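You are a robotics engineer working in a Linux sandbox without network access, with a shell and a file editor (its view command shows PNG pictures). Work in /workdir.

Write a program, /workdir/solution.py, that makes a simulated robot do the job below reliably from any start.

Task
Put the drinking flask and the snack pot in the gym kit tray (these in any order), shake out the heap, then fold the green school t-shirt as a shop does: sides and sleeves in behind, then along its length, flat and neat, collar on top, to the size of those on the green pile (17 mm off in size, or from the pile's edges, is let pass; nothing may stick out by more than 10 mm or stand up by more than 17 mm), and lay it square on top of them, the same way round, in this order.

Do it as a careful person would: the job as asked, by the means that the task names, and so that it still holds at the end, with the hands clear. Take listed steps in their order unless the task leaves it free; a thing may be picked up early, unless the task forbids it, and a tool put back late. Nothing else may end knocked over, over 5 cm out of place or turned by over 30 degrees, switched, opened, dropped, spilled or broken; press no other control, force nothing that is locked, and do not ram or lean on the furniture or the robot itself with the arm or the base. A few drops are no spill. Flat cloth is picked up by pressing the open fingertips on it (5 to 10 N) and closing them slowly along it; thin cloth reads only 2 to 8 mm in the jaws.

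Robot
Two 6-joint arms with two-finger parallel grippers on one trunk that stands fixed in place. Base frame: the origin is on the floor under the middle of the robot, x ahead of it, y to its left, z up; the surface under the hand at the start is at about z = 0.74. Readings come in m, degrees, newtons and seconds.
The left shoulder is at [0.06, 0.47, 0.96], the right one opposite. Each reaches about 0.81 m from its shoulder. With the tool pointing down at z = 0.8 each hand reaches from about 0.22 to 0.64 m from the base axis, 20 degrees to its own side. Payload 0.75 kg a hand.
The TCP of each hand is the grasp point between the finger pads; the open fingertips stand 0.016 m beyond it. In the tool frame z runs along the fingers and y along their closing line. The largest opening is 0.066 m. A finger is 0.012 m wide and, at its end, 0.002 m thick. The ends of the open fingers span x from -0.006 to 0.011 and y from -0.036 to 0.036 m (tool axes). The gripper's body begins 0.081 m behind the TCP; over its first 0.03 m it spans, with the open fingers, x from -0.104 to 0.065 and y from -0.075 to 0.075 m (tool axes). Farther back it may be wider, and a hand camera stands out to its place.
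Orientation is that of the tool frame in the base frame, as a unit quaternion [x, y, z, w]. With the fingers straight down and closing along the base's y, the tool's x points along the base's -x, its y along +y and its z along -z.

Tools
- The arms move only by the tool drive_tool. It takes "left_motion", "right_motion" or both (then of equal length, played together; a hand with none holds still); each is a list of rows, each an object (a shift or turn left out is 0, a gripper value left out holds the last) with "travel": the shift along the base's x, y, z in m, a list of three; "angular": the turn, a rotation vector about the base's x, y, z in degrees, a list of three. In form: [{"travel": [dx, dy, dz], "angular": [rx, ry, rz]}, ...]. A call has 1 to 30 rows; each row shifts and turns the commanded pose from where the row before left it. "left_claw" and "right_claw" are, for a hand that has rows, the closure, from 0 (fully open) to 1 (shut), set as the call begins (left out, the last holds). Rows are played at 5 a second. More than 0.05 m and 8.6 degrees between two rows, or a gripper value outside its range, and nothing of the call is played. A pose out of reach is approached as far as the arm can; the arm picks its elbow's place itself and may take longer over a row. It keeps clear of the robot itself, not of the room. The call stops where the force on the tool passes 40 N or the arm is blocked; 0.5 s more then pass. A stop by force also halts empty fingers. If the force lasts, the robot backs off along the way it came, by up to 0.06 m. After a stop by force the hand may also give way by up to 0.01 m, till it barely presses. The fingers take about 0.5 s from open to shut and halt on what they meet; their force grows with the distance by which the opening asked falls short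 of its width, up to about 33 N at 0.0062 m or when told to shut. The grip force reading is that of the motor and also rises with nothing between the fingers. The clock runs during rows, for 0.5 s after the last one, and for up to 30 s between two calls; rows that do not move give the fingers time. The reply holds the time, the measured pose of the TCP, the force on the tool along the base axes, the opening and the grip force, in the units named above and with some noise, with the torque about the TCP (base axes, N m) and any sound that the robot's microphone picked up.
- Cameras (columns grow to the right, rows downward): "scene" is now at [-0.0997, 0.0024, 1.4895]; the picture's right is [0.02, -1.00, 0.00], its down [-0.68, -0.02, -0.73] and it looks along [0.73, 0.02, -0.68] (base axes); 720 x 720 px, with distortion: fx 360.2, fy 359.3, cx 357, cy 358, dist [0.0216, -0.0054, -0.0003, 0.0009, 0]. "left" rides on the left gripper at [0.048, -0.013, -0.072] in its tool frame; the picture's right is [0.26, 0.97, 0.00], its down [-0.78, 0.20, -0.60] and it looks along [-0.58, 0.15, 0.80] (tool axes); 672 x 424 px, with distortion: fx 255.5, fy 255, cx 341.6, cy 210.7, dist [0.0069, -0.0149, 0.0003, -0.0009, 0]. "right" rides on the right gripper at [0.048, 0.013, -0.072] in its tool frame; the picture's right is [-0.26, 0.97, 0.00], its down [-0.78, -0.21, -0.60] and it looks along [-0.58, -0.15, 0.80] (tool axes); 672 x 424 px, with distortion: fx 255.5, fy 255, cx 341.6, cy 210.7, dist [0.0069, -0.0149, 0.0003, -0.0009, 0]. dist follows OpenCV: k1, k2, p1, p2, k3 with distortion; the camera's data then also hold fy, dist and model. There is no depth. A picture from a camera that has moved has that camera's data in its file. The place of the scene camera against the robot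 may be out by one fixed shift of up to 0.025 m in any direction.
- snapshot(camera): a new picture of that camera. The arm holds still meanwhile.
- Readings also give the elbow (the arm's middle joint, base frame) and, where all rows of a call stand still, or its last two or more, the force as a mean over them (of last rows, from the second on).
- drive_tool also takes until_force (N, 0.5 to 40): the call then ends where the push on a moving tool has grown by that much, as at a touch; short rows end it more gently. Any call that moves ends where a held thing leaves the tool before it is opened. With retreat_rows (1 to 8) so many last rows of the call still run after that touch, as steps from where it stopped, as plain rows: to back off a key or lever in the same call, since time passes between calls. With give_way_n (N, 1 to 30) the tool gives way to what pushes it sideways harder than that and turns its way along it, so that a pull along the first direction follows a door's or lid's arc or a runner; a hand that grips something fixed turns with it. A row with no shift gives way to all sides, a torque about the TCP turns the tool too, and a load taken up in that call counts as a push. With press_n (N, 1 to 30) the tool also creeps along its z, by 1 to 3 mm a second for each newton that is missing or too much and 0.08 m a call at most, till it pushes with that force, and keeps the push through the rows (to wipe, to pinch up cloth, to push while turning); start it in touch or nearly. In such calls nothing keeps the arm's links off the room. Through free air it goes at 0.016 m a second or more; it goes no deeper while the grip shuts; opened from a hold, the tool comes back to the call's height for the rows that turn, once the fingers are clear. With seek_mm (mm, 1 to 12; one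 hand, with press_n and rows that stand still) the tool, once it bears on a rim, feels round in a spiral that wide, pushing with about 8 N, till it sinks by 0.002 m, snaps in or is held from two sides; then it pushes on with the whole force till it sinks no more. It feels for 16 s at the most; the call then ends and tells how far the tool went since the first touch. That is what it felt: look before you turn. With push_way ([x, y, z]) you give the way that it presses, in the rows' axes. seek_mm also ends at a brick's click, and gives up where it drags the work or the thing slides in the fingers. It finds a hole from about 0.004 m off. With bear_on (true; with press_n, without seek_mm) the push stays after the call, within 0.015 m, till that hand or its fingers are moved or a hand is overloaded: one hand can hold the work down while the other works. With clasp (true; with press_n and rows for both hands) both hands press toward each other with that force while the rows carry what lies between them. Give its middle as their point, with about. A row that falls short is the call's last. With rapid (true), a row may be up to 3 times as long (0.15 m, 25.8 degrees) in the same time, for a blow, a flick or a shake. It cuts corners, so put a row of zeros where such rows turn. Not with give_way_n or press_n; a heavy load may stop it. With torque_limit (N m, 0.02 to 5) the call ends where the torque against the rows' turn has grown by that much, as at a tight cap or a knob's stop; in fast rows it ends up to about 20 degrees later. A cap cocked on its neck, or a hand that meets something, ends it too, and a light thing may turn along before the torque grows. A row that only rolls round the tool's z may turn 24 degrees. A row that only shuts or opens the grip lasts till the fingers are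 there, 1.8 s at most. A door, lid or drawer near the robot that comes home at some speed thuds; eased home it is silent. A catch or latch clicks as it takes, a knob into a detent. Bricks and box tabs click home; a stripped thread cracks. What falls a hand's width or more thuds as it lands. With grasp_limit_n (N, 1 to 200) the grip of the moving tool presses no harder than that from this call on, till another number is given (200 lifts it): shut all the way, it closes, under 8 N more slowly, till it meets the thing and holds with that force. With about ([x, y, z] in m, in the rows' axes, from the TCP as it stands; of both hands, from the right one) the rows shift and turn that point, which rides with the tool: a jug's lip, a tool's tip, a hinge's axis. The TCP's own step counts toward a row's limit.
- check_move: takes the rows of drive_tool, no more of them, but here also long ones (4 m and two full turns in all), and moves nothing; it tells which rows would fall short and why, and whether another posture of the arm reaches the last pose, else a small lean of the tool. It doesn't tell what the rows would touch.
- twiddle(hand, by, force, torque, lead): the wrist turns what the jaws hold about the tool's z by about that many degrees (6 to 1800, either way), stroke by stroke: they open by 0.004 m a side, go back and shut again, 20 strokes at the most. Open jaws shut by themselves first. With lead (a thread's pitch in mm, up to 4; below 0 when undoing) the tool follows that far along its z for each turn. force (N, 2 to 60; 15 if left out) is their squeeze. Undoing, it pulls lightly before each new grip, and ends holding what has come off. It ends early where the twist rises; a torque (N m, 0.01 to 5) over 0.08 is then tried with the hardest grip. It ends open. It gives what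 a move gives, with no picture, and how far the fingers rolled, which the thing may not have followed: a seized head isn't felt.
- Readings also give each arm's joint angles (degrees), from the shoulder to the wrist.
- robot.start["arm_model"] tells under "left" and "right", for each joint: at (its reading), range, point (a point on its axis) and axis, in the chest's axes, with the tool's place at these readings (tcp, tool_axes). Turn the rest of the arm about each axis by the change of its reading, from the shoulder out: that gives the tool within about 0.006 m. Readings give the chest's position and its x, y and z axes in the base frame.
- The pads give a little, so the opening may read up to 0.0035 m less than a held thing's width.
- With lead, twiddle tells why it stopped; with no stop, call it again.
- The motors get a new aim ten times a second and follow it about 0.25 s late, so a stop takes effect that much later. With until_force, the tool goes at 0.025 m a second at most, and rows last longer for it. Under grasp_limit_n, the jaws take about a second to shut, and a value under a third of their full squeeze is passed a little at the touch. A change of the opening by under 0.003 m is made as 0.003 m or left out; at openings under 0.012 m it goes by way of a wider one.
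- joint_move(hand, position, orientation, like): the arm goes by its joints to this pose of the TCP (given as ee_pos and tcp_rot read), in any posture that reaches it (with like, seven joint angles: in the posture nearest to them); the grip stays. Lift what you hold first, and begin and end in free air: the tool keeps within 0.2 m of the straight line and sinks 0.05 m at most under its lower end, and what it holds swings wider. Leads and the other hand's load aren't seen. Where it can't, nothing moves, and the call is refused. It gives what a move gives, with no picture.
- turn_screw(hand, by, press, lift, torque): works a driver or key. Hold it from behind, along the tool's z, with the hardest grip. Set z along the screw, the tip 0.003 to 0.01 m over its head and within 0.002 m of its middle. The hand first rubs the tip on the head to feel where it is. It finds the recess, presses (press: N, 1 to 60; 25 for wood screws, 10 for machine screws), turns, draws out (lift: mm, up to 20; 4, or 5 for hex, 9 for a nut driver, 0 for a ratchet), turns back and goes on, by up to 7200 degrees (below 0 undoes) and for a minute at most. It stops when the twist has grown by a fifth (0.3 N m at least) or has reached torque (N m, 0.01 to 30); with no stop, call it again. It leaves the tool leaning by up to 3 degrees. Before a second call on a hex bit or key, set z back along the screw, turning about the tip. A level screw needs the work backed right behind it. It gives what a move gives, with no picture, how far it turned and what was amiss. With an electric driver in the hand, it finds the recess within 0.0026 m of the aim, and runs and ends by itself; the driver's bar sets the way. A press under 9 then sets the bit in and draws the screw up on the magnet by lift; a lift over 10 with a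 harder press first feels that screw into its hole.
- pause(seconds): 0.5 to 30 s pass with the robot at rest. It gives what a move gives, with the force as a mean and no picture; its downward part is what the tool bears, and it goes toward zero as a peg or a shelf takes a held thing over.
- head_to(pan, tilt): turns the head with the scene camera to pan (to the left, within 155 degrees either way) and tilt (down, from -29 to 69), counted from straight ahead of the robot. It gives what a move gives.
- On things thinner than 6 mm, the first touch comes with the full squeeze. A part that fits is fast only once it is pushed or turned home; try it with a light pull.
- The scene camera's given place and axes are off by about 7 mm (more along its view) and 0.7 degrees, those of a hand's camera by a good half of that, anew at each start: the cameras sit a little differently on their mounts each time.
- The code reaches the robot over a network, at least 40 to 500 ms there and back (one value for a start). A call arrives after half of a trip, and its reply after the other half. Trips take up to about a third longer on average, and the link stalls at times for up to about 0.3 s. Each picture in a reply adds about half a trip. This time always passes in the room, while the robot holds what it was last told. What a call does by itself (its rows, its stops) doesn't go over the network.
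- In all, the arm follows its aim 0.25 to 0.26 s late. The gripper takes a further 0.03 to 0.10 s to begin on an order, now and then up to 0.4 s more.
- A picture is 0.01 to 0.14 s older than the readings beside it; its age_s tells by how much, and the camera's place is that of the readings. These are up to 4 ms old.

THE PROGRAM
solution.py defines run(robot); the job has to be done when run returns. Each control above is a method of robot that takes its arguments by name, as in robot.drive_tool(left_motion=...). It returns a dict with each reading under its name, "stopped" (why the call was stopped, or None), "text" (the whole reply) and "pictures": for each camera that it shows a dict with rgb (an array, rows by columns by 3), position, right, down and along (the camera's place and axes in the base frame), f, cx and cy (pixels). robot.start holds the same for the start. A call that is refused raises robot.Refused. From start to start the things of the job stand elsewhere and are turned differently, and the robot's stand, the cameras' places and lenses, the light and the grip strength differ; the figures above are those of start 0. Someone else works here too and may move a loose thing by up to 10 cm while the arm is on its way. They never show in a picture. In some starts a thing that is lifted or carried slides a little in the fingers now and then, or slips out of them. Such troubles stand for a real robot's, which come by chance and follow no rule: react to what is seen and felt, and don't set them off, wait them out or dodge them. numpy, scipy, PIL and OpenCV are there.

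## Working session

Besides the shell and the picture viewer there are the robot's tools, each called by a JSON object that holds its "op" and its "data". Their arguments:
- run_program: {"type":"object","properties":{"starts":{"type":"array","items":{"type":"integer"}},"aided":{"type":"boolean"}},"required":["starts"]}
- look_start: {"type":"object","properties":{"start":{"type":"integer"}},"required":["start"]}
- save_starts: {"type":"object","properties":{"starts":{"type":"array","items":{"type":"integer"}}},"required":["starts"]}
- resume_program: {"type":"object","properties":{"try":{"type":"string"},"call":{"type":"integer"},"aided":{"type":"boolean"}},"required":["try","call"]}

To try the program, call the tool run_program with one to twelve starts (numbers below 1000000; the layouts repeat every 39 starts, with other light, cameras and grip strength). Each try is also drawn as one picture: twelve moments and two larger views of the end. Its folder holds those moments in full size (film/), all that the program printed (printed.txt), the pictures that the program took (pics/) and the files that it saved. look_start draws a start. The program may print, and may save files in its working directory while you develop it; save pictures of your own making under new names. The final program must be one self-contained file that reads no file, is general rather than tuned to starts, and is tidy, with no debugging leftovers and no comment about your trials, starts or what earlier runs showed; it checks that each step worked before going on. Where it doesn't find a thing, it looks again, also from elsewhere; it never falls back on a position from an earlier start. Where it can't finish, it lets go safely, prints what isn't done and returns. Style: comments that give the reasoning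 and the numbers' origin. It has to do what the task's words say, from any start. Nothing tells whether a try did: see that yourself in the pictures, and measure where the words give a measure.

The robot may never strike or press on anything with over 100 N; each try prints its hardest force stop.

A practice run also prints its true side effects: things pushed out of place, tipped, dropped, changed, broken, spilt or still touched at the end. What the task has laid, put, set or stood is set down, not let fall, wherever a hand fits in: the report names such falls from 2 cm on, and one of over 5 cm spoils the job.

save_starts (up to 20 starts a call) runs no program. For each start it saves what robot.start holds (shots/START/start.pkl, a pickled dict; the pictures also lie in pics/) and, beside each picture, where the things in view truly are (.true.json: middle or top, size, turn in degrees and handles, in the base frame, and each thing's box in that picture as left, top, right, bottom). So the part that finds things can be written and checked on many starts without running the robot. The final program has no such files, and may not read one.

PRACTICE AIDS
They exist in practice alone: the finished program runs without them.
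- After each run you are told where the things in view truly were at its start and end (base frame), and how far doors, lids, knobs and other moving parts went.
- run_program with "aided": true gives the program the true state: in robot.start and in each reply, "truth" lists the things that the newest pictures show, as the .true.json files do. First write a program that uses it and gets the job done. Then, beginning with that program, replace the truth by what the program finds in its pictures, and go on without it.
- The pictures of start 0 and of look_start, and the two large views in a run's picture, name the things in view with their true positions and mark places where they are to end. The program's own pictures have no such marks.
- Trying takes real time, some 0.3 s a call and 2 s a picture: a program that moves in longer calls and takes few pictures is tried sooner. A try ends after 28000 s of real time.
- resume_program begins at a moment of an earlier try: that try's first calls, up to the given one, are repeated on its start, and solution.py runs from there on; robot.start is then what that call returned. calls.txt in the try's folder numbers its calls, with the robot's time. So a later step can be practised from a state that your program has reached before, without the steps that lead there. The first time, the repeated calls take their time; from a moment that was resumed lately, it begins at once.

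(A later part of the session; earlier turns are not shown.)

```bash
cd /workdir/dev; cat things.py bench.py stow.py
```

```text
# ----------------------------------------------------------------------------------------------
# Finding the solid things
# ----------------------------------------------------------------------------------------------
TABLE_X, TABLE_Y = (0.215, 0.90), (-0.45, 0.52)      # the part of the table top that the head sees
BOARD = 0.006                                           # the board that all but the heap stand on
POT_LONG, POT_WIDE, POT_TALL = 0.064, 0.050, 0.033
FLASK_WIDE, FLASK_TALL, FLASK_BLUE = 0.043, 0.103, 0.068   # blue up to its white cap
TRAY_LONG, TRAY_WIDE, TRAY_TALL, TRAY_FLOOR = 0.150, 0.130, 0.030, 0.004
PILE_LONG, PILE_WIDE, PILE_TALL = 0.214, 0.176, 0.042


def ramp(values, low, high):
    return np.clip((values - low) / (high - low), 0, 1)


def colours(view, balance):
    """Hue (degrees), saturation and brightness, after the table's grey has been made neutral."""
    rgb = cv2.GaussianBlur(view.rgb.astype(np.float32), (0, 0), 0.6) * np.float32(balance.mean() / balance)
    return np.moveaxis(cv2.cvtColor(rgb + 3, cv2.COLOR_RGB2HSV), -1, 0)


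def table_grey(view):
    """The median colour of the pale, bare table."""
    x, y = np.meshgrid(np.linspace(0.25, 0.85, 40), np.linspace(-0.12, 0.48, 40))
    rgb = view.sample(view.rgb, np.stack([x, y, np.full_like(x, TABLE)], -1)).reshape(-1, 3).astype(float)
    bare = rgb.min(1) > np.maximum(0.7 * rgb.max(1), 50)
    return np.median(rgb[bare] if bare.any() else rgb, axis=0)


def likeness(view, balance, hues, least_saturation, least_chroma):
    """From 0 to 1, how well each pixel fits this colour."""
    hue, saturation, brightness = colours(view, balance)
    hue = hue - 10 * ramp(brightness, 220, 255)     # overexposed, the warm colours turn yellower
    off = np.abs(wrap(hue - sum(hues) / 2)) - (hues[1] - hues[0]) / 2
    return (ramp(-off, -4, 4) * ramp(saturation, least_saturation - 0.08, least_saturation + 0.08)
            * ramp(saturation * brightness, least_chroma * 0.8, least_chroma * 1.2)).astype(np.float32)


# Hues, least saturation and least chroma, each about halfway between the thing and the board.
BLUE, ORANGE, YELLOW = ((198, 250), 0.42, 15), ((-5, 25), 0.25, 66), ((28, 70), 0.25, 70)
GREEN = ((105, 180), 0.25, 3)


def box(long, wide, low, high, radius=0.0):
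    return np.array([[*(np.sign(way(angle)) * (long / 2 - radius, wide / 2 - radius) + way(angle) * radius), z]
                     for angle in range(15, 360, 30) for z in (low, high)])


def placed(shape, pose):
    """The points of a shape at the pose (x, y, yaw in degrees), standing on the board."""
    return Rotation.from_euler("z", pose[2], degrees=True).apply(shape) + at(pose, BOARD)


ROUND = np.array([way(angle) * FLASK_WIDE / 2 for angle in range(0, 360, 20)])
SHAPES = {
    "pot": (ORANGE, box(POT_LONG, POT_WIDE, POT_TALL - 0.006, POT_TALL)),
    "flask": (BLUE, np.array([[*rim, z] for rim in ROUND for z in (0, FLASK_BLUE)])),
    "lying flask": (BLUE, np.array([[x, rim[0], rim[1] + FLASK_WIDE / 2] for rim in ROUND
                                    for x in (-FLASK_BLUE / 2, FLASK_BLUE / 2)])),
    "tray": (YELLOW, box(TRAY_LONG, TRAY_WIDE, 0, TRAY_TALL, 0.015)),
    "pile": (GREEN, np.array([[x, y * side, z] for side in (1, -1) for z in (0.012, PILE_TALL - 0.002)
                              for x, y in ((0.102, 0.05), (0.085, 0.088), (-0.092, 0.084), (-0.105, 0.04))])),
}


def outline_fit(view, like, shape, pose, margin):
    """The colour's step across the shape's outline, `margin` pixels to either side, from 0 to 1."""
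    hull = cv2.convexHull(view.pixel(placed(shape, pose)).astype(np.float32))[:, 0].astype(float)
    edges = np.roll(hull, -1, 0) - hull
    lengths = np.linalg.norm(edges, axis=1) + 1e-9
    normals = np.c_[edges[:, 1], -edges[:, 0]] / lengths[:, None]
    spots = hull[:, None] + edges[:, None] * ((np.arange(16) + 0.5) / 16)[:, None]
    offsets = np.array([-1, -0.5, 0.5, 1])
    points = spots + normals[:, None] * offsets[:, None, None, None] * margin
    seen = ndimage.map_coordinates(like, [points[..., 1], points[..., 0]], order=1).mean(2)
    return -np.sign(offsets) @ seen @ lengths / lengths.sum() / 2


def locate(view, balance, name, near, within):
    """The best pose (x, y, yaw) of the named thing around `near`, and how well it fits."""
    colour, shape = SHAPES[name]
    like = likeness(view, balance, *colour)
    cell = 0.004
    x, y = np.meshgrid(np.arange(*TABLE_X, cell), np.arange(*TABLE_Y, cell), indexing="ij")
    plan = view.sample(like, np.stack([x, y, np.full_like(x, TABLE + BOARD + shape[:, 2].mean())], -1))
    # Patches of the thing's size that are full of its colour, with little of it around.
    size = max(int(np.ptp(shape[:, 1]) / cell), 3)
    fill = ndimage.uniform_filter(plan, size) - 0.5 * ndimage.uniform_filter(plan, 2 * size)
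    fill[np.hypot(x - near[0], y - near[1]) > within] = -1
    peaks = np.argwhere(fill == ndimage.maximum_filter(fill, size // 2))
    spots = [(x[i, j], y[i, j]) for i, j in sorted(peaks, key=lambda peak: -fill[tuple(peak)])[:3]]
    per_metre = view.focal[0] / np.linalg.norm(at(spots[0], 0) - view.place)
    yaws = (0,) if name == "flask" else range(-75, 91, 15)
    poses = [np.array([spot[0] + ahead, spot[1], yaw])
             for spot in spots for yaw in yaws for ahead in (-0.012, 0, 0.012)]
    for margin in (0.012, 0.004):
        def misfit(pose):
            return -outline_fit(view, like, shape, pose, margin * per_metre)
        fits = [optimize.minimize(misfit, pose, method="Nelder-Mead", options={
            "initial_simplex": np.vstack([pose, pose + np.diag([margin / 2, margin / 2, 4])]),
            "xatol": 0.05, "fatol": 3e-4, "maxfev": 120}) for pose in sorted(poses, key=misfit)[:4]]
        poses = [fit.x for fit in fits]
    best = min(fits, key=lambda fit: fit.fun)
    return np.array([*best.x[:2], wrap(best.x[2], 180)]), -best.fun


# ----------------------------------------------------------------------------------------------
# The robot at its table
# ----------------------------------------------------------------------------------------------
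PARK = {"left": at((0.33, 0.40), 0.22), "right": at((0.33, -0.42), 0.22)}   # hides nothing from the head
BOARD_SIDE = ((0.52, -0.28), 0.28)      # where the right hand can work: middle and radius
FOUND = 0.35                            # least outline fit; things in full view reach 0.5 to 0.9


class Bench(Arms):
    """The arms together with the head camera, which is calibrated on their own fingertips."""

    def __init__(self, robot):
        super().__init__(robot)
        self.fix, self.balance, self.hand_balance = np.zeros(6), np.ones(3), np.ones(3)

    def look(self):
        return View(self.picture("scene"), self.fix)

    def lag(self, hand):
        """How far the soft arm rests from its command."""
        return self.tip(hand) - self.aim[hand][0]

    def go(self, paths, **options):
        """A move that has to arrive."""
        stop = self.move(paths, **options)
        if stop:
            raise Trouble(f"a move was stopped: {stop}")

    def park(self, hands=HANDS):
        """Straight up off whatever is below, then aside."""
        self.go({hand: [(at(self.aim[hand][0], max(self.aim[hand][0][2] - TABLE, 0.14)), None),
                        (PARK[hand], tool())] for hand in hands}, claw=0)

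    def calibrate(self):
        """The head camera's data are out by up to 5 cm on the table. The fingertips, held just over
        its bare parts, near and far, tie the picture to the arms."""
        self.reply = self.robot.head_to(pan=0, tilt=45)
        stations = [{"left": (0.29, 0.37), "right": (0.28, -0.10)}, {"left": (0.56, 0.38), "right": (0.47, -0.12)}]
        facing = tool(0, -15)       # leant towards the head, the fingers are seen at full length
        shots = []
        for aside in (0, 0.02, -0.02):
            for station in stations:
                self.go({hand: [(at(self.aim[hand][0], max(self.aim[hand][0][2] - TABLE, 0.15)), None),
                                (at(np.add(xy, (-abs(aside), aside)), 0.15), facing),
                                (at(np.add(xy, (-abs(aside), aside)), 0.02), None)]
                         for hand, xy in station.items()}, claw=0)
                picture = self.picture("scene")
                shots += [(hand, View(picture), self.tip(hand), self.turn(hand), self.opening(hand)) for hand in HANDS]
            sightings = see_fingertips(shots)
            if len(sightings) >= 4:
                fix, offset, misses = fit_camera(picture, sightings)
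                if np.sum(misses < 2) >= 4:
                    self.fix, self.offset, self.balance = fix, offset, table_grey(View(picture, fix))
                    self.hand_balance = table_grey(View(self.picture("right")))
                    for hand in HANDS:
                        self.aim[hand] = (self.aim[hand][0] + offset[hand], self.aim[hand][1])
                    return
        raise Trouble("the head camera does not find the fingertips")

    def find(self, name, view=None, near=BOARD_SIDE, least=FOUND):
        """The pose of a solid thing. If it isn't seen, the arms make way and it is looked for again."""
        for attempt in range(3):
            pose, fit = locate(view or self.look(), self.balance, name, *near)
            if fit > least:
                return pose
            self.go({hand: [(self.aim[hand][0] + UP * 0.06, None), (PARK[hand] + UP * 0.08 * attempt, None)]
                     for hand in HANDS})
            view, near = None, BOARD_SIDE
        raise Trouble(f"the {name} is not to be seen")

    def see_from_hand(self, hand, colour, around):
        """Where the open or holding hand's own camera sees the middle of this colour, near the point
        `around` and on its level; None if it doesn't. The gap between the fingers, found in the same
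        picture, takes out the error of the camera's mount."""
        view, turn = View(self.picture(hand), np.r_[self.offset[hand], 0, 0, 0]), self.turn(hand)
        if self.opening(hand) > 0.06:
            across = np.linspace(-0.044, 0.044, 177)
            line = self.tip(hand) + turn.apply(np.c_[0 * across - FINGER_EDGE, across, 0 * across - 0.012])
            rise = ndimage.gaussian_filter1d(np.log(view.sample(view.rgb, line[None])[0].max(1) + 20.0), 2, order=1)
            view.place -= turn.apply((0, (across[np.argmax(rise[:45])] + across[132 + np.argmin(rise[132:])]) / 2, 0))
        ground = np.asarray(around) + np.c_[square(0.06, 0.002), np.zeros(61 * 61)]
        weights = view.sample(likeness(view, self.hand_balance, *colour), ground[None])[0]
        return weights @ ground / weights.sum() if weights.sum() > 60 else None


# ----------------------------------------------------------------------------------------------
# The flask and the pot go in the tray
# ----------------------------------------------------------------------------------------------
# For each thing: its width in the jaws, the height of the grip, the height of its colour's top, and
# its place in the tray (ahead, left). So staggered, the two leave room for the open fingers and
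# neither hides the other from the head. The flask is held above its middle, where it hangs upright
# even if it turns between the pads.
STOWED = {"pot": (POT_WIDE, 0.024, POT_TALL, (-0.024, -0.008)),
          "flask": (FLASK_WIDE, 0.071, FLASK_BLUE, (0.036, 0.024))}
STOW_LEAN = 22          # lifts the far side of the gripper's body over the flask
OVER_ALL = 0.15         # fingertips this high clear the flask and hide nothing below from the head
CARRY = 0.045           # clears the tray's wall, and is less than a harmful fall
RISING_LAG = 0.017      # a rising arm comes to rest about this much below its command
GLIMPSED = 0.15         # least outline fit of a thing that is tipped or half hidden


def turned(offset, yaw):
    return offset[0] * way(yaw) + offset[1] * way(yaw + 90)


def in_tray(pose, tray):
    ahead, left = turned(pose[:2] - tray[:2], -tray[2])
    return abs(ahead) < TRAY_LONG / 2 and abs(left) < TRAY_WIDE / 2


def stow(bench, hand="right"):
    """Ends only when both are seen in the tray, with the hand away."""
    for attempt in range(8):
        bench.park()
        view = bench.look()
        tray = bench.find("tray", view)
        poses = {name: bench.find(name, view, least=GLIMPSED) for name in STOWED}
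        left_out = [name for name in STOWED if not in_tray(poses[name], tray)]
        if not left_out:
            return
        for name in left_out:
            taken = take(bench, hand, name, poses[name])
            if taken:
                set_down(bench, hand, name, *taken)
            back = bench.tip(hand) - bench.turn(hand).apply(UP) * 0.08
            bench.go({hand: [(back, None), (at(back, OVER_ALL + RISING_LAG), None)]}, claw=None if taken else 0)
            if not taken:
                break
    raise Trouble("the flask and the pot are not both in the tray")


def take(bench, hand, name, pose):
    """Grips the thing and returns its pose and the tray's, or None. Both are looked for once more
    from above the thing, as someone may have moved them."""
    width, grip_height, top, _ = STOWED[name]
    for attempt in range(4):
        yaw = outwards(hand, pose) if name == "flask" else pose[2]
        turn = within_reach(hand, at(pose, 0.06), tool(yaw, STOW_LEAN))
        if turn is None:
            raise Trouble(f"the {name} is out of reach")
        along, across = turn.apply(UP), turn.apply((0, 1, 0))
        tip = at(pose, BOARD + grip_height) + along * TCP_TO_TIP
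        above = tip + along * (TABLE + OVER_ALL - tip[2]) / along[2]
        bench.go({hand: [(above, turn)]}, claw=0)
        view = bench.look()
        before, pose, tray = pose, bench.find(name, view, least=GLIMPSED), bench.find("tray", view)
        if (np.linalg.norm(pose[:2] - before[:2]) < 0.012 and np.allclose(bench.aim[hand][0], above)
                and (name == "flask" or abs(wrap(pose[2] - yaw, 180)) < 10)):
            break
    else:
        return None
    tip[:2] += pose[:2] - before[:2]
    # The fingers pass the thing by 8 mm a side, so the hand's camera lines them up from just above it.
    close = tip + along * (TABLE + BOARD + top + 0.018 - tip[2]) / along[2]
    if bench.move({hand: [(close - bench.lag(hand) * (1, 1, 0), None)]}, speed=0.15):
        return None
    seen = bench.see_from_hand(hand, SHAPES[name][0], at(pose, BOARD + top - (0.02 if name == "flask" else 0)))
    if seen is None:
        return None
    log('   hand sees',np.round((seen-at(pose,0))[:2]*1000,1),'lateral',round((seen - tip) @ across*1000,1))
    tip += across * ((seen - tip) @ across)
    aside = across * ((tip - bench.tip(hand)) @ across)
    stop = bench.move({hand: [(bench.aim[hand][0] + aside, None), (tip - bench.lag(hand) * (1, 1, 0), None)]}, speed=0.08)
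    off = bench.tip(hand) - tip
    if stop or off[2] > 0.012 or abs(off @ across) > 0.008:       # a finger has landed on it
        return None
    bench.go({hand: [(None, None)]}, claw=1)
    return (pose, tray) if abs(bench.opening(hand) - width) < 0.007 else None


def set_down(bench, hand, name, pose, tray):
    """Carries the held thing low over the wall and stands it in its place."""
    width, _, top, place = STOWED[name]
    gripped, turn = bench.tip(hand), bench.aim[hand][1]
    if bench.move({hand: [(gripped + UP * (CARRY + RISING_LAG), None)]}, speed=0.12):
        return
    high = gripped[2] + CARRY - bench.lag(hand)[2]
    for attempt in range(3):
        if name == "pot":
            turn = Rotation.from_euler("z", tray[2] - yaw_of(turn), degrees=True) * turn
        spot = tray[:2] + turned(place, tray[2]) + gripped[:2] - pose[:2]
        if bench.move({hand: [(np.r_[bench.aim[hand][0][:2], high], None), (np.r_[spot, high], turn)]}, speed=0.12):
            return
        # The hand hides much of the tray now, so only a clear sight of it elsewhere counts.
        seen, fit = locate(bench.look(), bench.balance, "tray", tray, 0.13)
        if fit < FOUND or np.linalg.norm(seen[:2] - tray[:2]) < 0.012:
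            break
        tray = seen
    if name == "pot":                   # slid along the fingers, it would come down on the wall
        expected = at(pose, BOARD + top) + bench.tip(hand) - gripped
        seen = bench.see_from_hand(hand, ORANGE, expected)
        log('   held', seen is not None and np.round((seen-expected)*1000,1))
        if seen is not None and np.linalg.norm(seen - expected) > 0.015:
            spot -= (seen - expected)[:2]
    floor = np.r_[spot, gripped[2] + TRAY_FLOOR - 0.003] - bench.lag(hand) * (1, 1, 0)
    for attempt in range(3):
        # The arm lags as it sinks, so it is sent on by what is missing, till the floor stops it.
        if bench.move({hand: [(np.r_[floor[:2], bench.aim[hand][0][2]], None), (floor, None)]}, speed=0.08):
            return
        missing = bench.tip(hand)[2] - gripped[2] - TRAY_FLOOR
        if missing < 0.005:
            break
        floor = floor - UP * min(missing, 0.006)
    bench.go({hand: [(None, None)]}, claw=1 - (width + 0.013) / 0.066)
```

```bash
cd /workdir/dev; cat cloth.py handle.py debug.py
```

```text
# ----------------------------------------------------------------------------------------------
# Seeing the shirt
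# ----------------------------------------------------------------------------------------------
CELL = 0.002
PLAN = np.stack(np.meshgrid(np.arange(0.19, 0.93, CELL), np.arange(-0.46, 0.52, CELL), indexing="ij"), -1)


def from_plan(cells):
    return PLAN[0, 0] + np.asarray(cells, float) * CELL


def to_plan(points):
    return (np.asarray(points, float) - PLAN[0, 0]) / CELL


def resampled(ring, step):
    """Evenly spaced points round a closed outline."""
    ring = np.vstack([ring, ring[:1]])
    run = np.r_[0, np.cumsum(np.linalg.norm(np.diff(ring, axis=0), axis=1))]
    return np.stack([np.interp(np.arange(0, run[-1], step), run, part) for part in ring.T], -1)


# The flat shirt, measured in the head's picture: (up from the hem, to the left of the middle line).
# Hem corner, armpit, the sleeve's two corners, shoulder and the neck's point.
HALF = np.array([(0, 0.154), (0.24, 0.158), (0.232, 0.198), (0.322, 0.255), (0.376, 0.147), (0.42, 0.051)])
EDGE = resampled(np.vstack([HALF, (0.40, 0), HALF[::-1] * (1, -1)]), 0.004)
# The corners that it is handled by, each with a point 3 cm in along the corner's bisector.
CORNERS = {(name, side): np.array([tip, tip + 0.03 * way(inwards)]) * (1, side) for side in (1, -1)
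           for name, tip, inwards in (("hem", HALF[0], -45), ("sleeve", HALF[3], -105))}


class Cloth:
    """The shirt as the head sees it, drawn from straight above as if it were `height` thick."""

    def __init__(self, view, balance, pile, height=0.005):
        ground = np.dstack([PLAN, np.full(PLAN.shape[:2], TABLE + height)])
        green = likeness(view, balance, *GREEN)
        if pile is not None:
            hull = cv2.convexHull(view.pixel(placed(box(PILE_LONG + 0.02, PILE_WIDE + 0.02, 0, PILE_TALL), pile))
                                  .astype(np.int32))
            cv2.fillConvexPoly(green, hull, 0)
        self.green = view.sample(green, ground)
        self.rgb = view.sample(view.rgb, ground)
        parts, count = ndimage.label(ndimage.binary_closing(self.green > 0.5, iterations=2))
        sizes = np.bincount(parts.ravel(), minlength=2)[1:]
        self.mask = ndimage.binary_fill_holes(parts == 1 + np.argmax(sizes))
        self.area = self.mask.sum() * CELL ** 2
        if self.area < 0.008:
            raise Trouble("the shirt is not to be seen")
        self.points = PLAN[self.mask]
        self.outside = (ndimage.distance_transform_edt(~self.mask) - ndimage.distance_transform_edt(self.mask)) * CELL
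        self.middle = self.points.mean(0)
        yellow = view.sample(likeness(view, balance, (40, 80), 0.3, 45), ground)
        self.sun = PLAN[(yellow > 0.5) & self.mask]
        outline = max(cv2.findContours(self.mask.astype(np.uint8), cv2.RETR_EXTERNAL, cv2.CHAIN_APPROX_NONE)[0], key=len)
        self.outline = resampled(ndimage.gaussian_filter1d(from_plan(outline[:, 0, ::-1]), 1.5, axis=0, mode="wrap"), CELL)

    def inwards(self, point, radius=0.04):
        """From a point of the outline into the cloth."""
        return unit(self.points[np.linalg.norm(self.points - point, axis=1) < radius].mean(0) - point)

    def corners(self, radius=0.04):
        """The outline's points where the cloth fills under 140 degrees of a circle round them."""
        disc = cv2.getStructuringElement(cv2.MORPH_ELLIPSE, (2 * round(radius / CELL) + 1,) * 2).astype(np.float32)
        filled = cv2.filter2D(self.mask.astype(np.float32), -1, disc / disc.sum())
        angles = 360 * ndimage.map_coordinates(filled, to_plan(self.outline).T, order=1)
        sharpest = (angles == ndimage.minimum_filter1d(angles, 31, mode="wrap")) & (angles < 140)
        return self.outline[sharpest], angles[sharpest]

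    def grip_at(self, corner, inset=0.018):
        """Where to pinch this corner, and the bearing that the fingers close across."""
        inwards = self.inwards(corner)
        return corner + inwards * inset, bearing(inwards)

    def corner_near(self, tip, inner):
        """The outline's corner that is expected at `tip`, pointing away from `inner`; or None."""
        near = self.outline[np.linalg.norm(self.outline - tip, axis=1) < 0.05]
        return near[np.argmax(near @ (tip - inner))] if len(near) else None

    def pose_beyond(self, left, right):
        """Laid down from two grips, the shirt lies doubled along the line between them. The pair of
        points on its edge that best explains the far outline tells which part lies where. Returns
        the pose of the part that reaches farthest, and the mean misfit."""
        span, across = np.linalg.norm(left - right), unit(left - right)
        bins = np.arange(0.07, span - 0.04, 0.01)

        def far_edge(points, start, line):
            edge = np.zeros(len(bins) + 1)
            np.maximum.at(edge, np.digitize((points - start) @ line, bins), np.abs(beside(points, start, line)))
            return edge[1:-1]

        def misfit(pair):
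            line = unit(pair[0] - pair[1])
            gaps = far_edge(EDGE, pair.mean(0) - line * span / 2, line) - seen
            # The crease may have rolled by some 2 cm either way.
            return np.minimum(np.abs(gaps - np.clip(np.median(gaps), -0.02, 0.03)), 0.03).mean()

        seen = far_edge(self.points, right, across)
        grips = np.array([point + unit((0.22, 0) - point) * 0.018 for point in EDGE[::2]])
        pairs = [np.array([first, second]) for first in grips[grips[:, 1] >= 0] for second in grips
                 if -0.025 < np.linalg.norm(first - second) - min(span, 0.48) < 0.05]
        pair = min(pairs, key=misfit)
        error, depths = misfit(pair), beside(EDGE, pair[1], unit(pair[0] - pair[1]))
        if depths.max() < -depths.min():
            pair = pair * (1, -1)
        yaw = bearing(across) - bearing(pair[0] - pair[1])
        pose = np.r_[(left + right) / 2 - turned(pair.mean(0), yaw), yaw]
        return self.fit(pose, EDGE[beside(on_shirt(pose, EDGE), right, across) > 0.06]), error

    def gaps(self, points):
        """How far these points lie outside the cloth."""
        return ndimage.map_coordinates(self.outside, to_plan(points).T, order=1, mode="nearest")

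    def fit(self, pose, edge=EDGE):
        """The pose near this one that lays these points of the flat shirt's edge on the outline."""
        for scale in (0.02, 0.005):
            pose = pose + optimize.least_squares(lambda step: self.gaps(on_shirt(pose + step, edge)), np.zeros(3),
                                                 loss="cauchy", f_scale=scale, x_scale=(0.01, 0.01, 3)).x
        return pose

    def nearest(self, point):
        return self.outline[np.argmin(np.linalg.norm(self.outline - point, axis=1))]


def beside(points, start, line):
    """How far the points lie to the right of this line."""
    return (points - start) @ (line[1], -line[0])


def on_shirt(pose, points):
    """Where points of the flat shirt lie; its pose is the middle of the hem and the collar's bearing."""
    return pose[:2] + np.asarray(points) @ np.array([way(pose[2]), way(pose[2] + 90)])


# ----------------------------------------------------------------------------------------------
# Handling cloth
# ----------------------------------------------------------------------------------------------
NEAR_EDGE = 0.25        # nearer than this, an upright gripper would meet the robot's own platform
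HOLDS, FIRM = 0.0008, 0.002     # empty jaws read 0, a pinch of front and back together 2.4 mm or more
PRESS = {"press_n": 7, "push_way": [0, 0, -1]}


def pinch_turn(hand, xy, yaw, least_lean=0):
    """The tool's turn for a pinch: both fingertips level, closing as nearly across `yaw` as the
    reach allows. None if it is out of reach."""
    out = outwards(hand, xy)
    options = [(abs(wrap(out + aside - yaw, 180)) + 0.2 * abs(aside) + lean + 2 * max(lean - 30, 0), out + aside, lean)
               for aside in range(-90, 91, 6) for lean in range(least_lean, 51, 2)]
    for _, yaw, lean in sorted(options):
        if xy[0] > NEAR_EDGE + 0.002 * lean * way(yaw)[0]:
            turn = tool(yaw, lean)
            if all(reachable(hand, at(xy, height), turn) for height in (-0.01, 0.02)):
                return turn
    return None


def pinch(bench, grips, opening=0.042, floor=0.0, least_lean=0, pressed=False):
    """Presses the open fingertips on the cloth and shuts them. grips: {hand: (xy, yaw)}.
    Returns the hands that hold cloth."""
    turns = {hand: pinch_turn(hand, *grip, least_lean) for hand, grip in grips.items()}
    if None in turns.values():
        raise Trouble("the cloth is out of reach")
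    spots = {hand: at(grip[0], floor) for hand, grip in grips.items()}
    bench.go({hand: [(at(bench.aim[hand][0], max(bench.aim[hand][0][2] - TABLE, 0.09)), None),
                     (spots[hand] + UP * 0.1, turns[hand]), (spots[hand] + UP * 0.03, None)] for hand in grips},
             claw=1 - opening / 0.066)
    # The tips touch at a reading up to 7 mm off the table's height, so the last bit goes by feel.
    bench.move({hand: [(spots[hand] + UP * 0.008 - bench.lag(hand), None)] for hand in grips}, speed=0.06)
    still = {hand: [(None, None)] for hand in grips}
    bench.move(still, rows=[5], **PRESS)
    bench.move(still, claw=1, **(PRESS if pressed else {}))
    for hand in grips:      # the command has crept on to some 8 mm under the tips
        bench.aim[hand] = (np.r_[bench.aim[hand][0][:2], bench.tip(hand)[2] - 0.008], bench.aim[hand][1])
    return [hand for hand in holding(bench, grips) if bench.opening(hand) > FIRM]


def holding(bench, hands=HANDS):
    return [hand for hand in hands if HOLDS < bench.opening(hand) < 0.025]


def aloft(hand, xy, height):
    """A way point whose tool leans outwards the more the higher and farther it is, which keeps the
    wrist bent by some 35 degrees and the elbow well short of straight."""
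    lean = 115 * height + 120 * max(np.linalg.norm(xy - SHOULDER[hand][:2]) - 0.52, 0)
    return at(xy, height), tool(outwards(hand, xy), lean)


def shake(bench, hands, times=2):
    return bench.move({hand: [(bench.aim[hand][0] - UP * 0.1, None), (None, None),
                              (bench.aim[hand][0], None), (None, None)] * times for hand in hands},
                      speed=0.7, rapid=True)


def let_go(bench, hands, opening=0.03):
    for attempt in range(4):            # a gripper that starts late misses its order
        hands = [hand for hand in hands if bench.opening(hand) < opening - 0.008]
        if hands:
            bench.move({hand: [(None, None)] for hand in hands}, claw=1 - opening / 0.066 - 0.01 * attempt)


def draw_out(bench, hand="left"):
    """Lifts the shirt by one point, shakes it and draws it across the table. What trails is the
    point farthest from the grip, so a corner of the hem or the end of a sleeve."""
    start, end = np.array([0.45, -0.04]), np.array([0.32, 0.42])

    def over(share, height):
        return aloft(hand, start + (end - start) * share, height)

    return (bench.move({hand: [(bench.aim[hand][0] + UP * 0.08, None), over(0.25, 0.56)]})
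            or shake(bench, [hand])
            or bench.move({hand: [over(0, 0.54), over(0.08, 0.42), over(0.55, 0.17), over(1, 0.025)]}))


def abreast(ys, *stations):
    """Paths that keep each hand at its y. A station is (x, height), or one such for each hand."""
    return {hand: [aloft(hand, np.array([x, ys[hand]]), height)
                   for x, height in (station[hand] if isinstance(station, dict) else station for station in stations)]
            for hand in HANDS}


def hang(bench, ys, station):
    """Lifts the shirt by two points and shakes it out."""
    paths = abreast(ys, station)
    return (bench.move({hand: [(bench.aim[hand][0] + UP * 0.08, None)] + paths[hand] for hand in HANDS})
            or shake(bench, HANDS))


def lay_by_ends(bench):
    """Held by two points half a metre apart, the shirt is shaken, flung forward and drawn in."""
    wide = np.linalg.norm(bench.tip("left") - bench.tip("right")) + 0.01
    ys = {"right": -0.15, "left": wide - 0.15}
    paths = abreast(ys, (0.58, 0.40), (0.55, 0.30), (0.48, 0.17), (0.38, 0.08), (NEAR_EDGE + 0.01, 0.02))
    paths["left"][-1][0][:2] += (0.035, -0.02)      # slack, or it would spring away when one hand lets go
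    return hang(bench, ys, (0.42, 0.46)) or bench.move(paths, speed=0.7, rows=[2, 2, 2, 3, 4], rapid=True)

# ---- development only
import os, time, pickle, sys
START=int(os.getcwd().split('start')[-1].split('_')[0]) if 'start' in os.path.basename(os.getcwd()) else 0
_T0=time.time(); _LOG=open('log.txt','a') if 'runs' in os.getcwd() else sys.stdout
TRUTH=[None]; PICS=[]
def log(*a):
    print(*a,file=_LOG,flush=True)
def truth(name='green school t-shirt'):
    t=[x for x in (TRUTH[0] or []) if x['name']==name]
    return t[0] if t else None
_move=Arms.move; _pic=Arms.picture; _NCALL=[0]
def _lmove(s,paths,*a,**k):
    stop=_move(s,paths,*a,**k); r=s.reply
    o='[%4.0f|%5.1f] %s'%(time.time()-_T0,r['clock'],(sys._getframe(2) if sys._getframe(1).f_code.co_name=='go' else sys._getframe(1)).f_code.co_name[:12].ljust(12))
    for h in paths:
        z=s.turn(h).apply(UP)
        o+=' %s %s e=%s l=%.0f F=%s w=%.1f'%(h[0].upper(),np.round(s.tip(h),3),np.round((s.tip(h)-s.aim[h][0])*1000).astype(int),np.degrees(np.arccos(min(-z[2],1))),np.round(r[h+'_contact_force']).astype(int),r[h+'_width']*1000)
    ex=[l for l in r['text'].split('\n') if not l.startswith(('left_','right_','clock','chest','head','left joints allow','right joints allow','stops so far'))]
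    log(o,*ex); _state(s)
    return stop
def _lpic(s,camera):
    r=s.robot.snapshot(camera=camera); TRUTH[0]=r.get('truth') or TRUTH[0]; t=truth()
    f=sorted(x for x in os.listdir('pics') if x.endswith(camera+'.png'))
    f=f[-1] if f else '?'
    log('  pic',f,*((t['own_corners'],t.get('neck'),'open',t['lies_open'],'top',t['top_z']) if t and camera=='scene' else ()))
    PICS.append(dict(file=f,reply={k:v for k,v in s.reply.items() if k not in('pictures','truth')},truth=TRUTH[0],aim={h:(s.aim[h][0],s.aim[h][1].as_quat()) for h in HANDS},wish={h:s.wish[h].as_quat() for h in HANDS}))
    pickle.dump(PICS,open('pics.pkl','wb')); _state(s)
    return r['pictures'][camera]
Arms.move=_lmove; Arms.picture=_lpic

_locate=locate
def locate(view,balance,name,near,within):
    p,q=_locate(view,balance,name,near,within)
    N={'pot':'snack pot','flask':'drinking flask','tray':'gym kit tray','pile':'folded green t-shirt'}
    t=truth(N.get(name))
    log('  locate',name,np.round(p,3),'q=%.2f'%q,*(('err',np.round((p[:2]-t['centre'][:2])*1000)) if t else ()))
    return p,q
def guarded(f):
    def run(robot):
        try: f(robot)
        except Exception as e:
            import traceback; log(traceback.format_exc()); print('ERR',repr(e)[:100])
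    return run
def resumed(robot,run_dir):
    """dev: a Bench in the state of an earlier run at this moment"""
    d='/workdir/runs/'+run_dir; now=robot.start['clock']; log('resume at',now,sorted(robot.start)[:4])
    b=Bench(robot)
    b.fix,b.offset,b.balance,b.hand_balance=pickle.load(open(d+'/cal.pkl','rb'))[:4]
    pickle.dump((b.fix,b.offset,b.balance,b.hand_balance),open('cal.pkl','wb'))
    if os.path.exists(d+'/states.pkl'): S=pickle.load(open(d+'/states.pkl','rb'))
    else: S=[dict(p,clock=p['reply']['clock']) for p in pickle.load(open(d+'/pics.pkl','rb'))]
    p=[p for p in S if p['clock']<=now+0.05][-1]
    for h in HANDS:
        b.aim[h]=(p['aim'][h][0],Rotation.from_quat(p['aim'][h][1])); b.wish[h]=Rotation.from_quat(p['wish'][h]) if 'wish' in p else b.aim[h][1]
    STATES.append(p)
    return b
STATES=[]
def _state(s):
    STATES.append(dict(clock=s.reply['clock'],aim={h:(s.aim[h][0],s.aim[h][1].as_quat()) for h in HANDS},wish={h:s.wish[h].as_quat() for h in HANDS}))
    pickle.dump(STATES,open('states.pkl','wb'))
```

```bash
cd /workdir/dev; cat e17.py; echo ------; cat e13.py
```

```text
PACKET_WIDE, PACKET_LONG = 0.182, 0.220
TOP_EDGE = np.array([[0.352, 0.195], [0.352 - 0.027, 0.195 - 0.0135]])
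def other(hand): return "left" if hand=="right" else "right"
def xy(b,h): return b.tip(h)[:2]

def print_faces_robot(bench):
    view=bench.look()
    left, right = bench.tip("left"), bench.tip("right")
    share, drop = np.meshgrid(np.linspace(0.2, 0.8, 50), np.linspace(0.0, 0.25, 70))
    sheet = right + (left - right) * share[..., None] - UP * drop[..., None]
    yellow = view.sample(likeness(view, bench.balance, (35, 85), 0.3, 20), sheet) > 0.5
    log('sun cells', yellow.sum())
    return yellow.sum() > 25

def must(b,grips,opening=0.036,**k):
    """grips: hand: (edge point, inward unit, yaw)"""
    for attempt in range(3):
        got=pinch(b,{h:(p+d*(0.016+0.006*attempt),yaw) for h,(p,d,yaw) in grips.items()},opening=opening+0.005*attempt,pressed=attempt>0,**k)
        grips={h:p for h,p in grips.items() if h not in got}
        if not grips: return
        log('MISSED',list(grips)); let_go(b,list(grips),0.04)
    raise Trouble('missed')

def plain(c,p):
    d=c.inwards(p); return p,d,bearing(d)

def clear(b,hands=HANDS,opening=0.036):
    let_go(b,hands,opening)
    b.go({h:[(b.aim[h][0]+UP*0.07,None),aloft(h,np.array([0.33,0.34*SIDE[h]+0.02]),0.15)] for h in hands})


LINE = PACKET_WIDE/2
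def holding_at(h,p,height,yaw):
    tip,turn=aloft(h,np.asarray(p,float),height)
    return tip,tool(yaw,np.degrees(np.arccos(-turn.apply(UP)[2])),outwards(h,p))


NEAR,FAR=1,-1
def line_paths(b,ys):
    line=bearing(xy(b,'left')-xy(b,'right'))
    yaw={h:outwards(h,(0.45,ys[h]))+np.clip(wrap(yaw_of(b.wish[h])+90-line-outwards(h,(0.45,ys[h]))),-100,100) for h in HANDS}
    return lambda *st: {h:[holding_at(h,(x,ys[h]),z,yaw[h]) for x,z in st] for h in HANDS}

def wipe_off(b,outward):
    let_go(b,HANDS,0.014)
    b.go({h:[(b.aim[h][0]+np.r_[outward*0.025,0.022],None),(b.aim[h][0]+np.r_[outward*0.025,0.09],None),aloft(h,np.array([0.33,0.34*SIDE[h]+0.02]),0.15)] for h in HANDS})

def lay_by_line(b,hem):
    wide=np.linalg.norm(xy(b,'left')-xy(b,'right'))+0.012; log('span',round(wide,3))
    P=line_paths(b,{'right':hem,'left':hem+wide})
    up=P((0.42,0.46))
    b.go({h:[(b.aim[h][0]+UP*0.1,None)]+up[h] for h in HANDS})
    stop=shake(b,HANDS,1)
    if stop or len(holding(b))<2: raise Trouble('lost')
    free=NEAR if print_faces_robot(b) else FAR
    if free==FAR: paths=P((0.63,0.42),(0.61,0.32),(0.52,0.18),(0.40,0.07),(0.285,0.01))
    else: paths=P((0.26,0.42),(0.28,0.32),(0.37,0.18),(0.49,0.07),(0.605,0.01))
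    for h in HANDS: paths[h][-1][0][1]-=SIDE[h]*0.005
    b.go(paths,speed=0.7,rows=[2,2,2,3,4],rapid=True)
    held={h:xy(b,h) for h in HANDS}
    wipe_off(b,np.array([free,0.]))
    return free,held

def flat_pose(c,held,free):
    line=unit(held['left']-held['right']); yaw=bearing(line)
    pose=np.r_[held['right']-line*0.015+way(yaw+90)*LINE*free,yaw]
    edge=EDGE[EDGE[:,1]*free>0.03-LINE]
    pose=c.fit(pose,edge); gaps=c.gaps(on_shirt(pose,edge))
    log('FLAT',np.round(pose,3),'bad',np.mean(np.abs(gaps)>0.012).round(2),np.abs(gaps).max().round(3),'sun',len(c.sun),len(c.sun) and np.round((c.sun.mean(0)-pose[:2])@axes(pose[2]).T,3),'area',round(c.area,4))
    return pose

def line_grips(c,pose,v):
    grips={}
    for h,u,s in (('right',0.0,1),('left',0.40,-1)):
        along=way(pose[2])*s; run=on_shirt(pose,(u,v))+np.arange(-0.03,0.04,0.001)[:,None]*along
        grips[h]=(run[np.argmax(c.gaps(run)<0)],along,bearing(along))
    return grips

def axes(yaw): return np.array([way(yaw),way(yaw+90)])
def extent(cloth,yaw):
    uv=cloth.points@axes(yaw).T
    return np.percentile(uv,0.3,axis=0),np.percentile(uv,99.7,axis=0),uv

def tuck(b,c,pose):
    A=axes(pose[2]); uv=(c.points-pose[:2])@A.T
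    near=[np.percentile(uv[np.abs(uv[:,0]-u)<0.03][:,1],99.5) for u in (0.04,0.12,0.2,0.28,0.35)]; log('near crease',np.round(near,3))
    must(b,line_grips(c,pose,np.mean(near)-PACKET_WIDE),opening=0.04); b.look()
    start={h:xy(b,h) for h in HANDS}
    def P(*st): return {h:[holding_at(h,start[h]+A[1]*d-A[0]*SIDE[h]*-0.003,z,yaw_of(b.wish[h])) for d,z in st] for h in HANDS}
    b.go(P((0.03,0.10),(0.10,0.18),(0.20,0.20)),speed=0.18); b.look()
    b.go(P((0.17,0.15),(0.085,0.06),(0.0,0.01)),speed=0.2); b.look()
    wipe_off(b,-A[1])


def press_shut(b,poses,opening,thick=0.012):
    """poses: hand: (xy, turn)"""
    b.go({h:[(at(p,0.1),t),(at(p,0.04),None)] for h,(p,t) in poses.items()},claw=1-opening/0.066)
    b.move({h:[(at(p,thick)-b.lag(h),None)] for h,(p,t) in poses.items()},speed=0.06)
    still={h:[(None,None)] for h in poses}
    b.move(still,rows=[6],**PRESS); b.move(still,claw=1)
    for h in poses: b.aim[h]=(np.r_[b.aim[h][0][:2],b.tip(h)[2]-0.008],b.aim[h][1])
    if len(holding(b,poses))<len(poses): raise Trouble('missed')


SLIDE={'press_n':3,'push_way':[0,0,-1]}
def turn_strip(b,see,yaw,end_y,end_yaw):
    cloth=see(0.01); lo,hi,uv=extent(cloth,yaw); A=axes(yaw); mid=(lo+hi)/2@A
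    log('STRIP',np.round(lo,3),np.round(hi,3),np.round(hi-lo,3))
    def spots(c,yaw): return {h:c+way(yaw)*0.125*SIDE[h] for h in HANDS}
    def P(c,yaw,z): return {h:(at(p,z),tool(yaw-135-50*SIDE[h],10,outwards(h,p))) for h,p in spots(c,yaw).items()}
    b.go({h:[P(mid,yaw,0.1)[h],P(mid,yaw,0.04)[h]] for h in HANDS},claw=1)
    b.move({h:[(P(mid,yaw,0.014)[h][0]-b.lag(h),None)] for h in HANDS},speed=0.06)
    b.move({h:[(None,None)] for h in HANDS},rows=[4],**SLIDE)
    for h in HANDS: b.aim[h]=(np.r_[b.aim[h][0][:2],b.tip(h)[2]-0.003],b.aim[h][1])
    z={h:b.aim[h][0][2]-TABLE for h in HANDS}; paths={h:[] for h in HANDS}
    for s in np.linspace(0,1,7)[1:]:
        t=math.radians(90*s); c=np.array([0.26+0.21*math.sin(t)+0.09*math.cos(t),end_y-0.09+0.21*math.cos(t)+0.09*math.sin(t)])
        c+=(mid-(0.35,end_y+0.12))*(1-s)
        for h in HANDS: paths[h].append(P(c,yaw+(end_yaw-yaw)*s,z[h])[h])
    b.go(paths,speed=0.08,**SLIDE); b.look()
    b.go({h:[(b.aim[h][0]+UP*0.09,None),(at((0.33,end_y+0.25*SIDE[h]),0.16),tool(-60*SIDE[h],15))] for h in HANDS})

def fold_over(b,see,yaw):
    """yaw: from the collar to the hem"""
    cloth=see(0.008); lo,hi,uv=extent(cloth,yaw); A=axes(yaw)
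    v=np.percentile(uv[np.abs(uv[:,0]-lo[0]-0.06)<0.025][:,1],(0.5,99.5)); log('STRIP',np.round(lo,3),np.round(hi,3),np.round(hi-lo,3),v.round(3))
    spots={'right':np.array([lo[0]+0.03,v[0]+0.018])@A,'left':np.array([lo[0]+0.03,v[1]-0.018])@A}
    turns={h:tool(yaw-90*SIDE[h],24) for h in HANDS}
    press_shut(b,{h:(spots[h],turns[h]) for h in HANDS},0.04); b.picture('left'); b.picture('right')
    def P(*st): return {h:[(at(spots[h]+A[0]*d+A[1]*SIDE[h]*0.002,z),None) for d,z in st] for h in HANDS}
    b.go(P((-0.02,0.08),(-0.04,0.19)),speed=0.13); b.look()
    b.go(P((0.02,0.16),(0.09,0.11)),speed=0.13); b.look()
    b.go(P((0.15,0.055),(0.183,0.02)),speed=0.1); b.look()
    let_go(b,HANDS,0.018)
    b.go({h:[(b.aim[h][0]+np.r_[A[0]*0.035,0.006],None),(b.aim[h][0]+np.r_[A[0]*0.04,0.09],None),(at((0.33,spots[h][1]+0.2*SIDE[h]),0.16),None)] for h in HANDS},speed=0.15)

def drag_on(b,see,yaw,pile):
    cloth=see(0.018); lo,hi,uv=extent(cloth,yaw); A=axes(yaw); h='right'
    u=(lo[0]+hi[0])/2-0.005; v=np.percentile(uv[np.abs(uv[:,0]-u)<0.02][:,1],(0.5,99.5))
    log('PACKET',np.round(lo,3),np.round(hi,3),np.round(hi-lo,3),v.round(3))
    spot=np.array([u,v[0]+0.012])@A
    press_shut(b,{h:(spot,tool(yaw,12,yaw+90))},0.046,0.02); b.picture(h); b.look()
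    B=axes(pile[2])
    def P(v,z,lean): return at(pile[:2]+np.array([-0.005,v])@B,z),tool(pile[2],lean,pile[2]+90)
    b.go({h:[(at(spot-A[1]*0.02,0.06),tool(yaw,25,yaw+90)),P(0.12,0.10,35)],'left':[(None,None),(at((0.42,0.16),0.16),tool(-90,25))]},speed=0.1,claw={'left':0}); b.look(); b.picture('left')
    b.go({h:[P(0.06,0.095,40)]},speed=0.08); b.look(); b.picture('left')
    b.go({h:[P(0.0,0.07,45)]},speed=0.08); b.look()
    b.go({h:[P(-0.075,0.058,45)]},speed=0.08); b.look()
    let_go(b,[h],0.03)
    back=b.aim[h][0]-b.turn(h).apply(UP)*0.06
    b.go({h:[(back,None),(back+UP*0.06,None),(PARK[h]+(-0.03,-0.13,0.03),tool())],'left':[(None,None),(None,None),(at((0.38,-0.02),0.12),tool(-90,35))]},speed=0.15); b.look(); b.picture('left')

@guarded
def run(robot):
    b=resumed(robot,'018_start43'); pile=np.array([0.373,-0.312,6.0])
    def see(h=0.005): return Cloth(b.look(),b.balance,pile,h)
    turn_strip(b,see,90.5,-0.03,183); fold_over(b,see,3); drag_on(b,see,3,pile)
------

PACKET_WIDE, PACKET_LONG = 0.182, 0.220
TOP_EDGE = np.array([[0.352, 0.195], [0.352 - 0.027, 0.195 - 0.0135]])
def other(hand): return "left" if hand=="right" else "right"
def xy(b,h): return b.tip(h)[:2]

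def print_faces_robot(bench):
    view=bench.look()
    left, right = bench.tip("left"), bench.tip("right")
    share, drop = np.meshgrid(np.linspace(0.2, 0.8, 50), np.linspace(0.0, 0.25, 70))
    sheet = right + (left - right) * share[..., None] - UP * drop[..., None]
    yellow = view.sample(likeness(view, bench.balance, (35, 85), 0.3, 20), sheet) > 0.5
    log('sun cells', yellow.sum())
    return yellow.sum() > 25

def must(b,grips,opening=0.036,**k):
    """grips: hand: (edge point, inward unit, yaw)"""
    for attempt in range(3):
        got=pinch(b,{h:(p+d*(0.016+0.006*attempt),yaw) for h,(p,d,yaw) in grips.items()},opening=opening+0.005*attempt,pressed=attempt>0,**k)
        grips={h:p for h,p in grips.items() if h not in got}
        if not grips: return
        log('MISSED',list(grips)); let_go(b,list(grips),0.04)
    raise Trouble('missed')

def plain(c,p):
    d=c.inwards(p); return p,d,bearing(d)

def clear(b,hands=HANDS,opening=0.036):
    let_go(b,hands,opening)
    b.go({h:[(b.aim[h][0]+UP*0.07,None),aloft(h,np.array([0.33,0.34*SIDE[h]+0.02]),0.15)] for h in hands})


LINE = PACKET_WIDE/2
def holding_at(h,p,height,yaw):
    tip,turn=aloft(h,np.asarray(p,float),height)
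    return tip,tool(yaw,np.degrees(np.arccos(-turn.apply(UP)[2])),outwards(h,p))

def lay_by_line(b,near=0.27,hem=-0.085,shakes=1):
    wide=np.linalg.norm(xy(b,'left')-xy(b,'right'))+0.012; log('span',round(wide,3))
    line=bearing(xy(b,'left')-xy(b,'right'))
    ys={'right':hem,'left':hem+wide}
    yaw={h:outwards(h,(0.45,ys[h]))+np.clip(wrap(yaw_of(b.wish[h])+90-line-outwards(h,(0.45,ys[h]))),-100,100) for h in HANDS}; log('yaws',yaw)
    def P(*st): return {h:[holding_at(h,(x,ys[h]),z,yaw[h]) for x,z in st] for h in HANDS}
    up=P((0.42,0.46))
    b.go({h:[(b.aim[h][0]+UP*0.1,None)]+up[h] for h in HANDS})
    stop=shake(b,HANDS,shakes)
    if stop or len(holding(b))<2: raise Trouble('lost')
    faces=print_faces_robot(b)
    paths=P((0.61,0.42),(0.59,0.32),(0.51,0.18),(0.40,0.08),(near,0.01))
    for h in HANDS: paths[h][-1][0][1]-=SIDE[h]*0.005
    b.go(paths,speed=0.7,rows=[2,2,2,3,4],rapid=True)
    return faces

def flat_pose(b,see,held):
    c=see()
    line=unit(held['left']-held['right']); yaw=bearing(line)
    pose=np.r_[held['right']-line*0.015+way(yaw-90)*LINE,yaw]
    edge=EDGE[EDGE[:,1]<LINE-0.03]
    pose=c.fit(pose,edge); gaps=c.gaps(on_shirt(pose,edge))
    log('FLAT',np.round(pose,3),'bad',np.mean(np.abs(gaps)>0.012).round(2),np.abs(gaps).max().round(3),'sun',len(c.sun),'area',round(c.area,4))
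    return c,pose

def line_grips(c,pose):
    grips={}
    for h,u,s in (('right',0.0,1),('left',0.40,-1)):
        along=way(pose[2])*s; run=on_shirt(pose,(u,-LINE))+np.arange(-0.03,0.04,0.001)[:,None]*along
        grips[h]=(run[np.argmax(c.gaps(run)<0)],along,bearing(along))
    return grips

def arc(start,across,reach,short=0.012,end=0.012,top=0.75):
    run=2*reach-short
    return [(at(start+across*run*s,k*reach+up),None) for s,k,up in ((.12,.6*top,.02),(.5,top,.02),(.85,.5*top,end),(1,0,end))]

def second_side(b,see,c,pose):
    out=way(pose[2]-90)
    p,q=on_shirt(pose,[(0.285,-0.232),(0.285+0.016,-0.232+0.025)]); cuff=c.nearest(p)
    tip,inner=on_shirt(pose,CORNERS['hem',-1]); hem=c.corner_near(tip,inner)
    log('SIDE2',np.round([p,cuff,tip,hem],3).tolist())
    must(b,{'left':(cuff,unit(q-p),-pose[2]),'right':(hem,unit(inner-tip),pose[2]-20)},opening=0.04)
    b.picture('left'); b.picture('right')
    along=way(pose[2]); near=np.percentile((c.points[np.abs((c.points-pose[:2])@along-0.2)<0.12]-pose[:2])@out,0.5)
    log('near crease',round(near,3))
    b.go({h:arc(xy(b,h),-out,(xy(b,h)-pose[:2])@out-(near+PACKET_WIDE),0.0) for h in HANDS},speed=0.12,rows=[2,3,3,2])
    see(); clear(b,opening=0.026)


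def axes(yaw): return np.array([way(yaw),way(yaw+90)])
def extent(cloth,yaw):
    uv=cloth.points@axes(yaw).T
    return np.percentile(uv,0.3,axis=0),np.percentile(uv,99.7,axis=0),uv

def fold_length(b,see,yaw):
    cloth=see(0.01); lo,hi,uv=extent(cloth,yaw); A=axes(yaw)
    band=uv[uv[:,0]<lo[0]+0.05]; vl,vh=np.percentile(band[:,1],(1,99))
    log('STRIP',np.round(lo,3),np.round(hi,3),'hem',round(vl,3),round(vh,3))
    grips={}
    for h,v,s in (('right',vl,1),('left',vh,-1)):
        p=np.array([lo[0]+0.014,v+s*0.002])@A
        grips[h]=(p,A[1]*s,outwards(h,p))
    must(b,grips,opening=0.046,least_lean=24); b.picture('left'); b.picture('right')
    start={h:xy(b,h) for h in HANDS}
    def P(du,z,lean): return {h:(at(start[h]+A[0]*du,z),tool(yaw_of(b.wish[h]),lean)) for h in HANDS}
    def path(*st): return {h:[P(*q)[h] for q in st] for h in HANDS}
    b.go(path((0.0,0.06,25),(-0.04,0.20,30)),speed=0.15)
    c=see(0.006); m=(start['left']+start['right'])/2@A.T; uv=c.points@A.T
    end=np.percentile(uv[np.abs(uv[:,1]-m[1])<0.02][:,0],99.5)-m[0]; log('collar at',round(end,3))
    b.go(path((end-0.14,0.185,30),(end-0.07,0.125,30),(end-0.03,0.06,30),(end-0.018,0.022,30)),speed=0.12); b.look()
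    clear(b,opening=0.03)

def carry(b,see,yaw,pile):
    cloth=see(0.02); lo,hi,uv=extent(cloth,yaw); A=axes(yaw); h='right'
    band=uv[uv[:,0]<lo[0]+0.06]; v=np.percentile(band[:,1],(1,99)).mean()
    log('PACKET',np.round(lo,3),np.round(hi,3),np.round(hi-lo,3))
    spot=np.array([lo[0]+0.016,v])@A; g=yaw-90; turn=tool(g)
    b.go({h:[(at(spot,0.12),turn),(at(spot,0.05),None)]},claw=1-0.06/0.066); b.picture(h)
    b.move({h:[(at(spot,0.018)-b.lag(h),None)]},speed=0.06)
    b.move({h:[(None,None)]},rows=[6],**PRESS)
    b.move({h:[(None,None)]},claw=1); b.picture(h); b.look()
    if not holding(b,[h]): raise Trouble('missed crease')
    b.aim[h]=(np.r_[b.aim[h][0][:2],b.tip(h)[2]-0.008],b.aim[h][1])
    b.go({h:[(at(spot+A[0]*0.01,0.11),None)]},speed=0.1); b.look()
    b.go({h:[(at(spot+A[0]*0.1,0.22),None),(at(spot+A[0]*0.1,0.32),None)]},speed=0.15); b.look(); b.picture('left')
    def P(a,up): return at(pile[:2]+way(pile[2])*a,0.048+up)
    e=pile[2]+90
    b.go({h:[(b.aim[h][0],tool(e))]}); b.look(); b.picture('left')
    b.go({h:[(P(0.125,0.27),tool(e))]},speed=0.15); b.look()
    b.go({h:[(P(0.12,0.2),None),(P(0.09,0.16),None),(P(0.02,0.09),None)]},speed=0.12); b.look()
    b.go({h:[(P(-0.04,0.04),None),(P(-0.09,0.014),tool(e,20,pile[2]))]},speed=0.1); b.look()
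    let_go(b,[h],0.04)
    b.go({h:[(b.aim[h][0]+(-0.02,0,0.08),None),(at((0.3,-0.05),0.25),tool())]}); b.look()

@guarded
def run(robot):
    b=resumed(robot,'018_start43'); pile=pickle.load(open('/workdir/runs/015_start43/pile.pkl','rb')); pickle.dump(pile,open('pile.pkl','wb'))
    def see(h=0.005): return Cloth(b.look(),b.balance,pile,h)
    fold_length(b,see,90.5); carry(b,see,90.5,pile)
```

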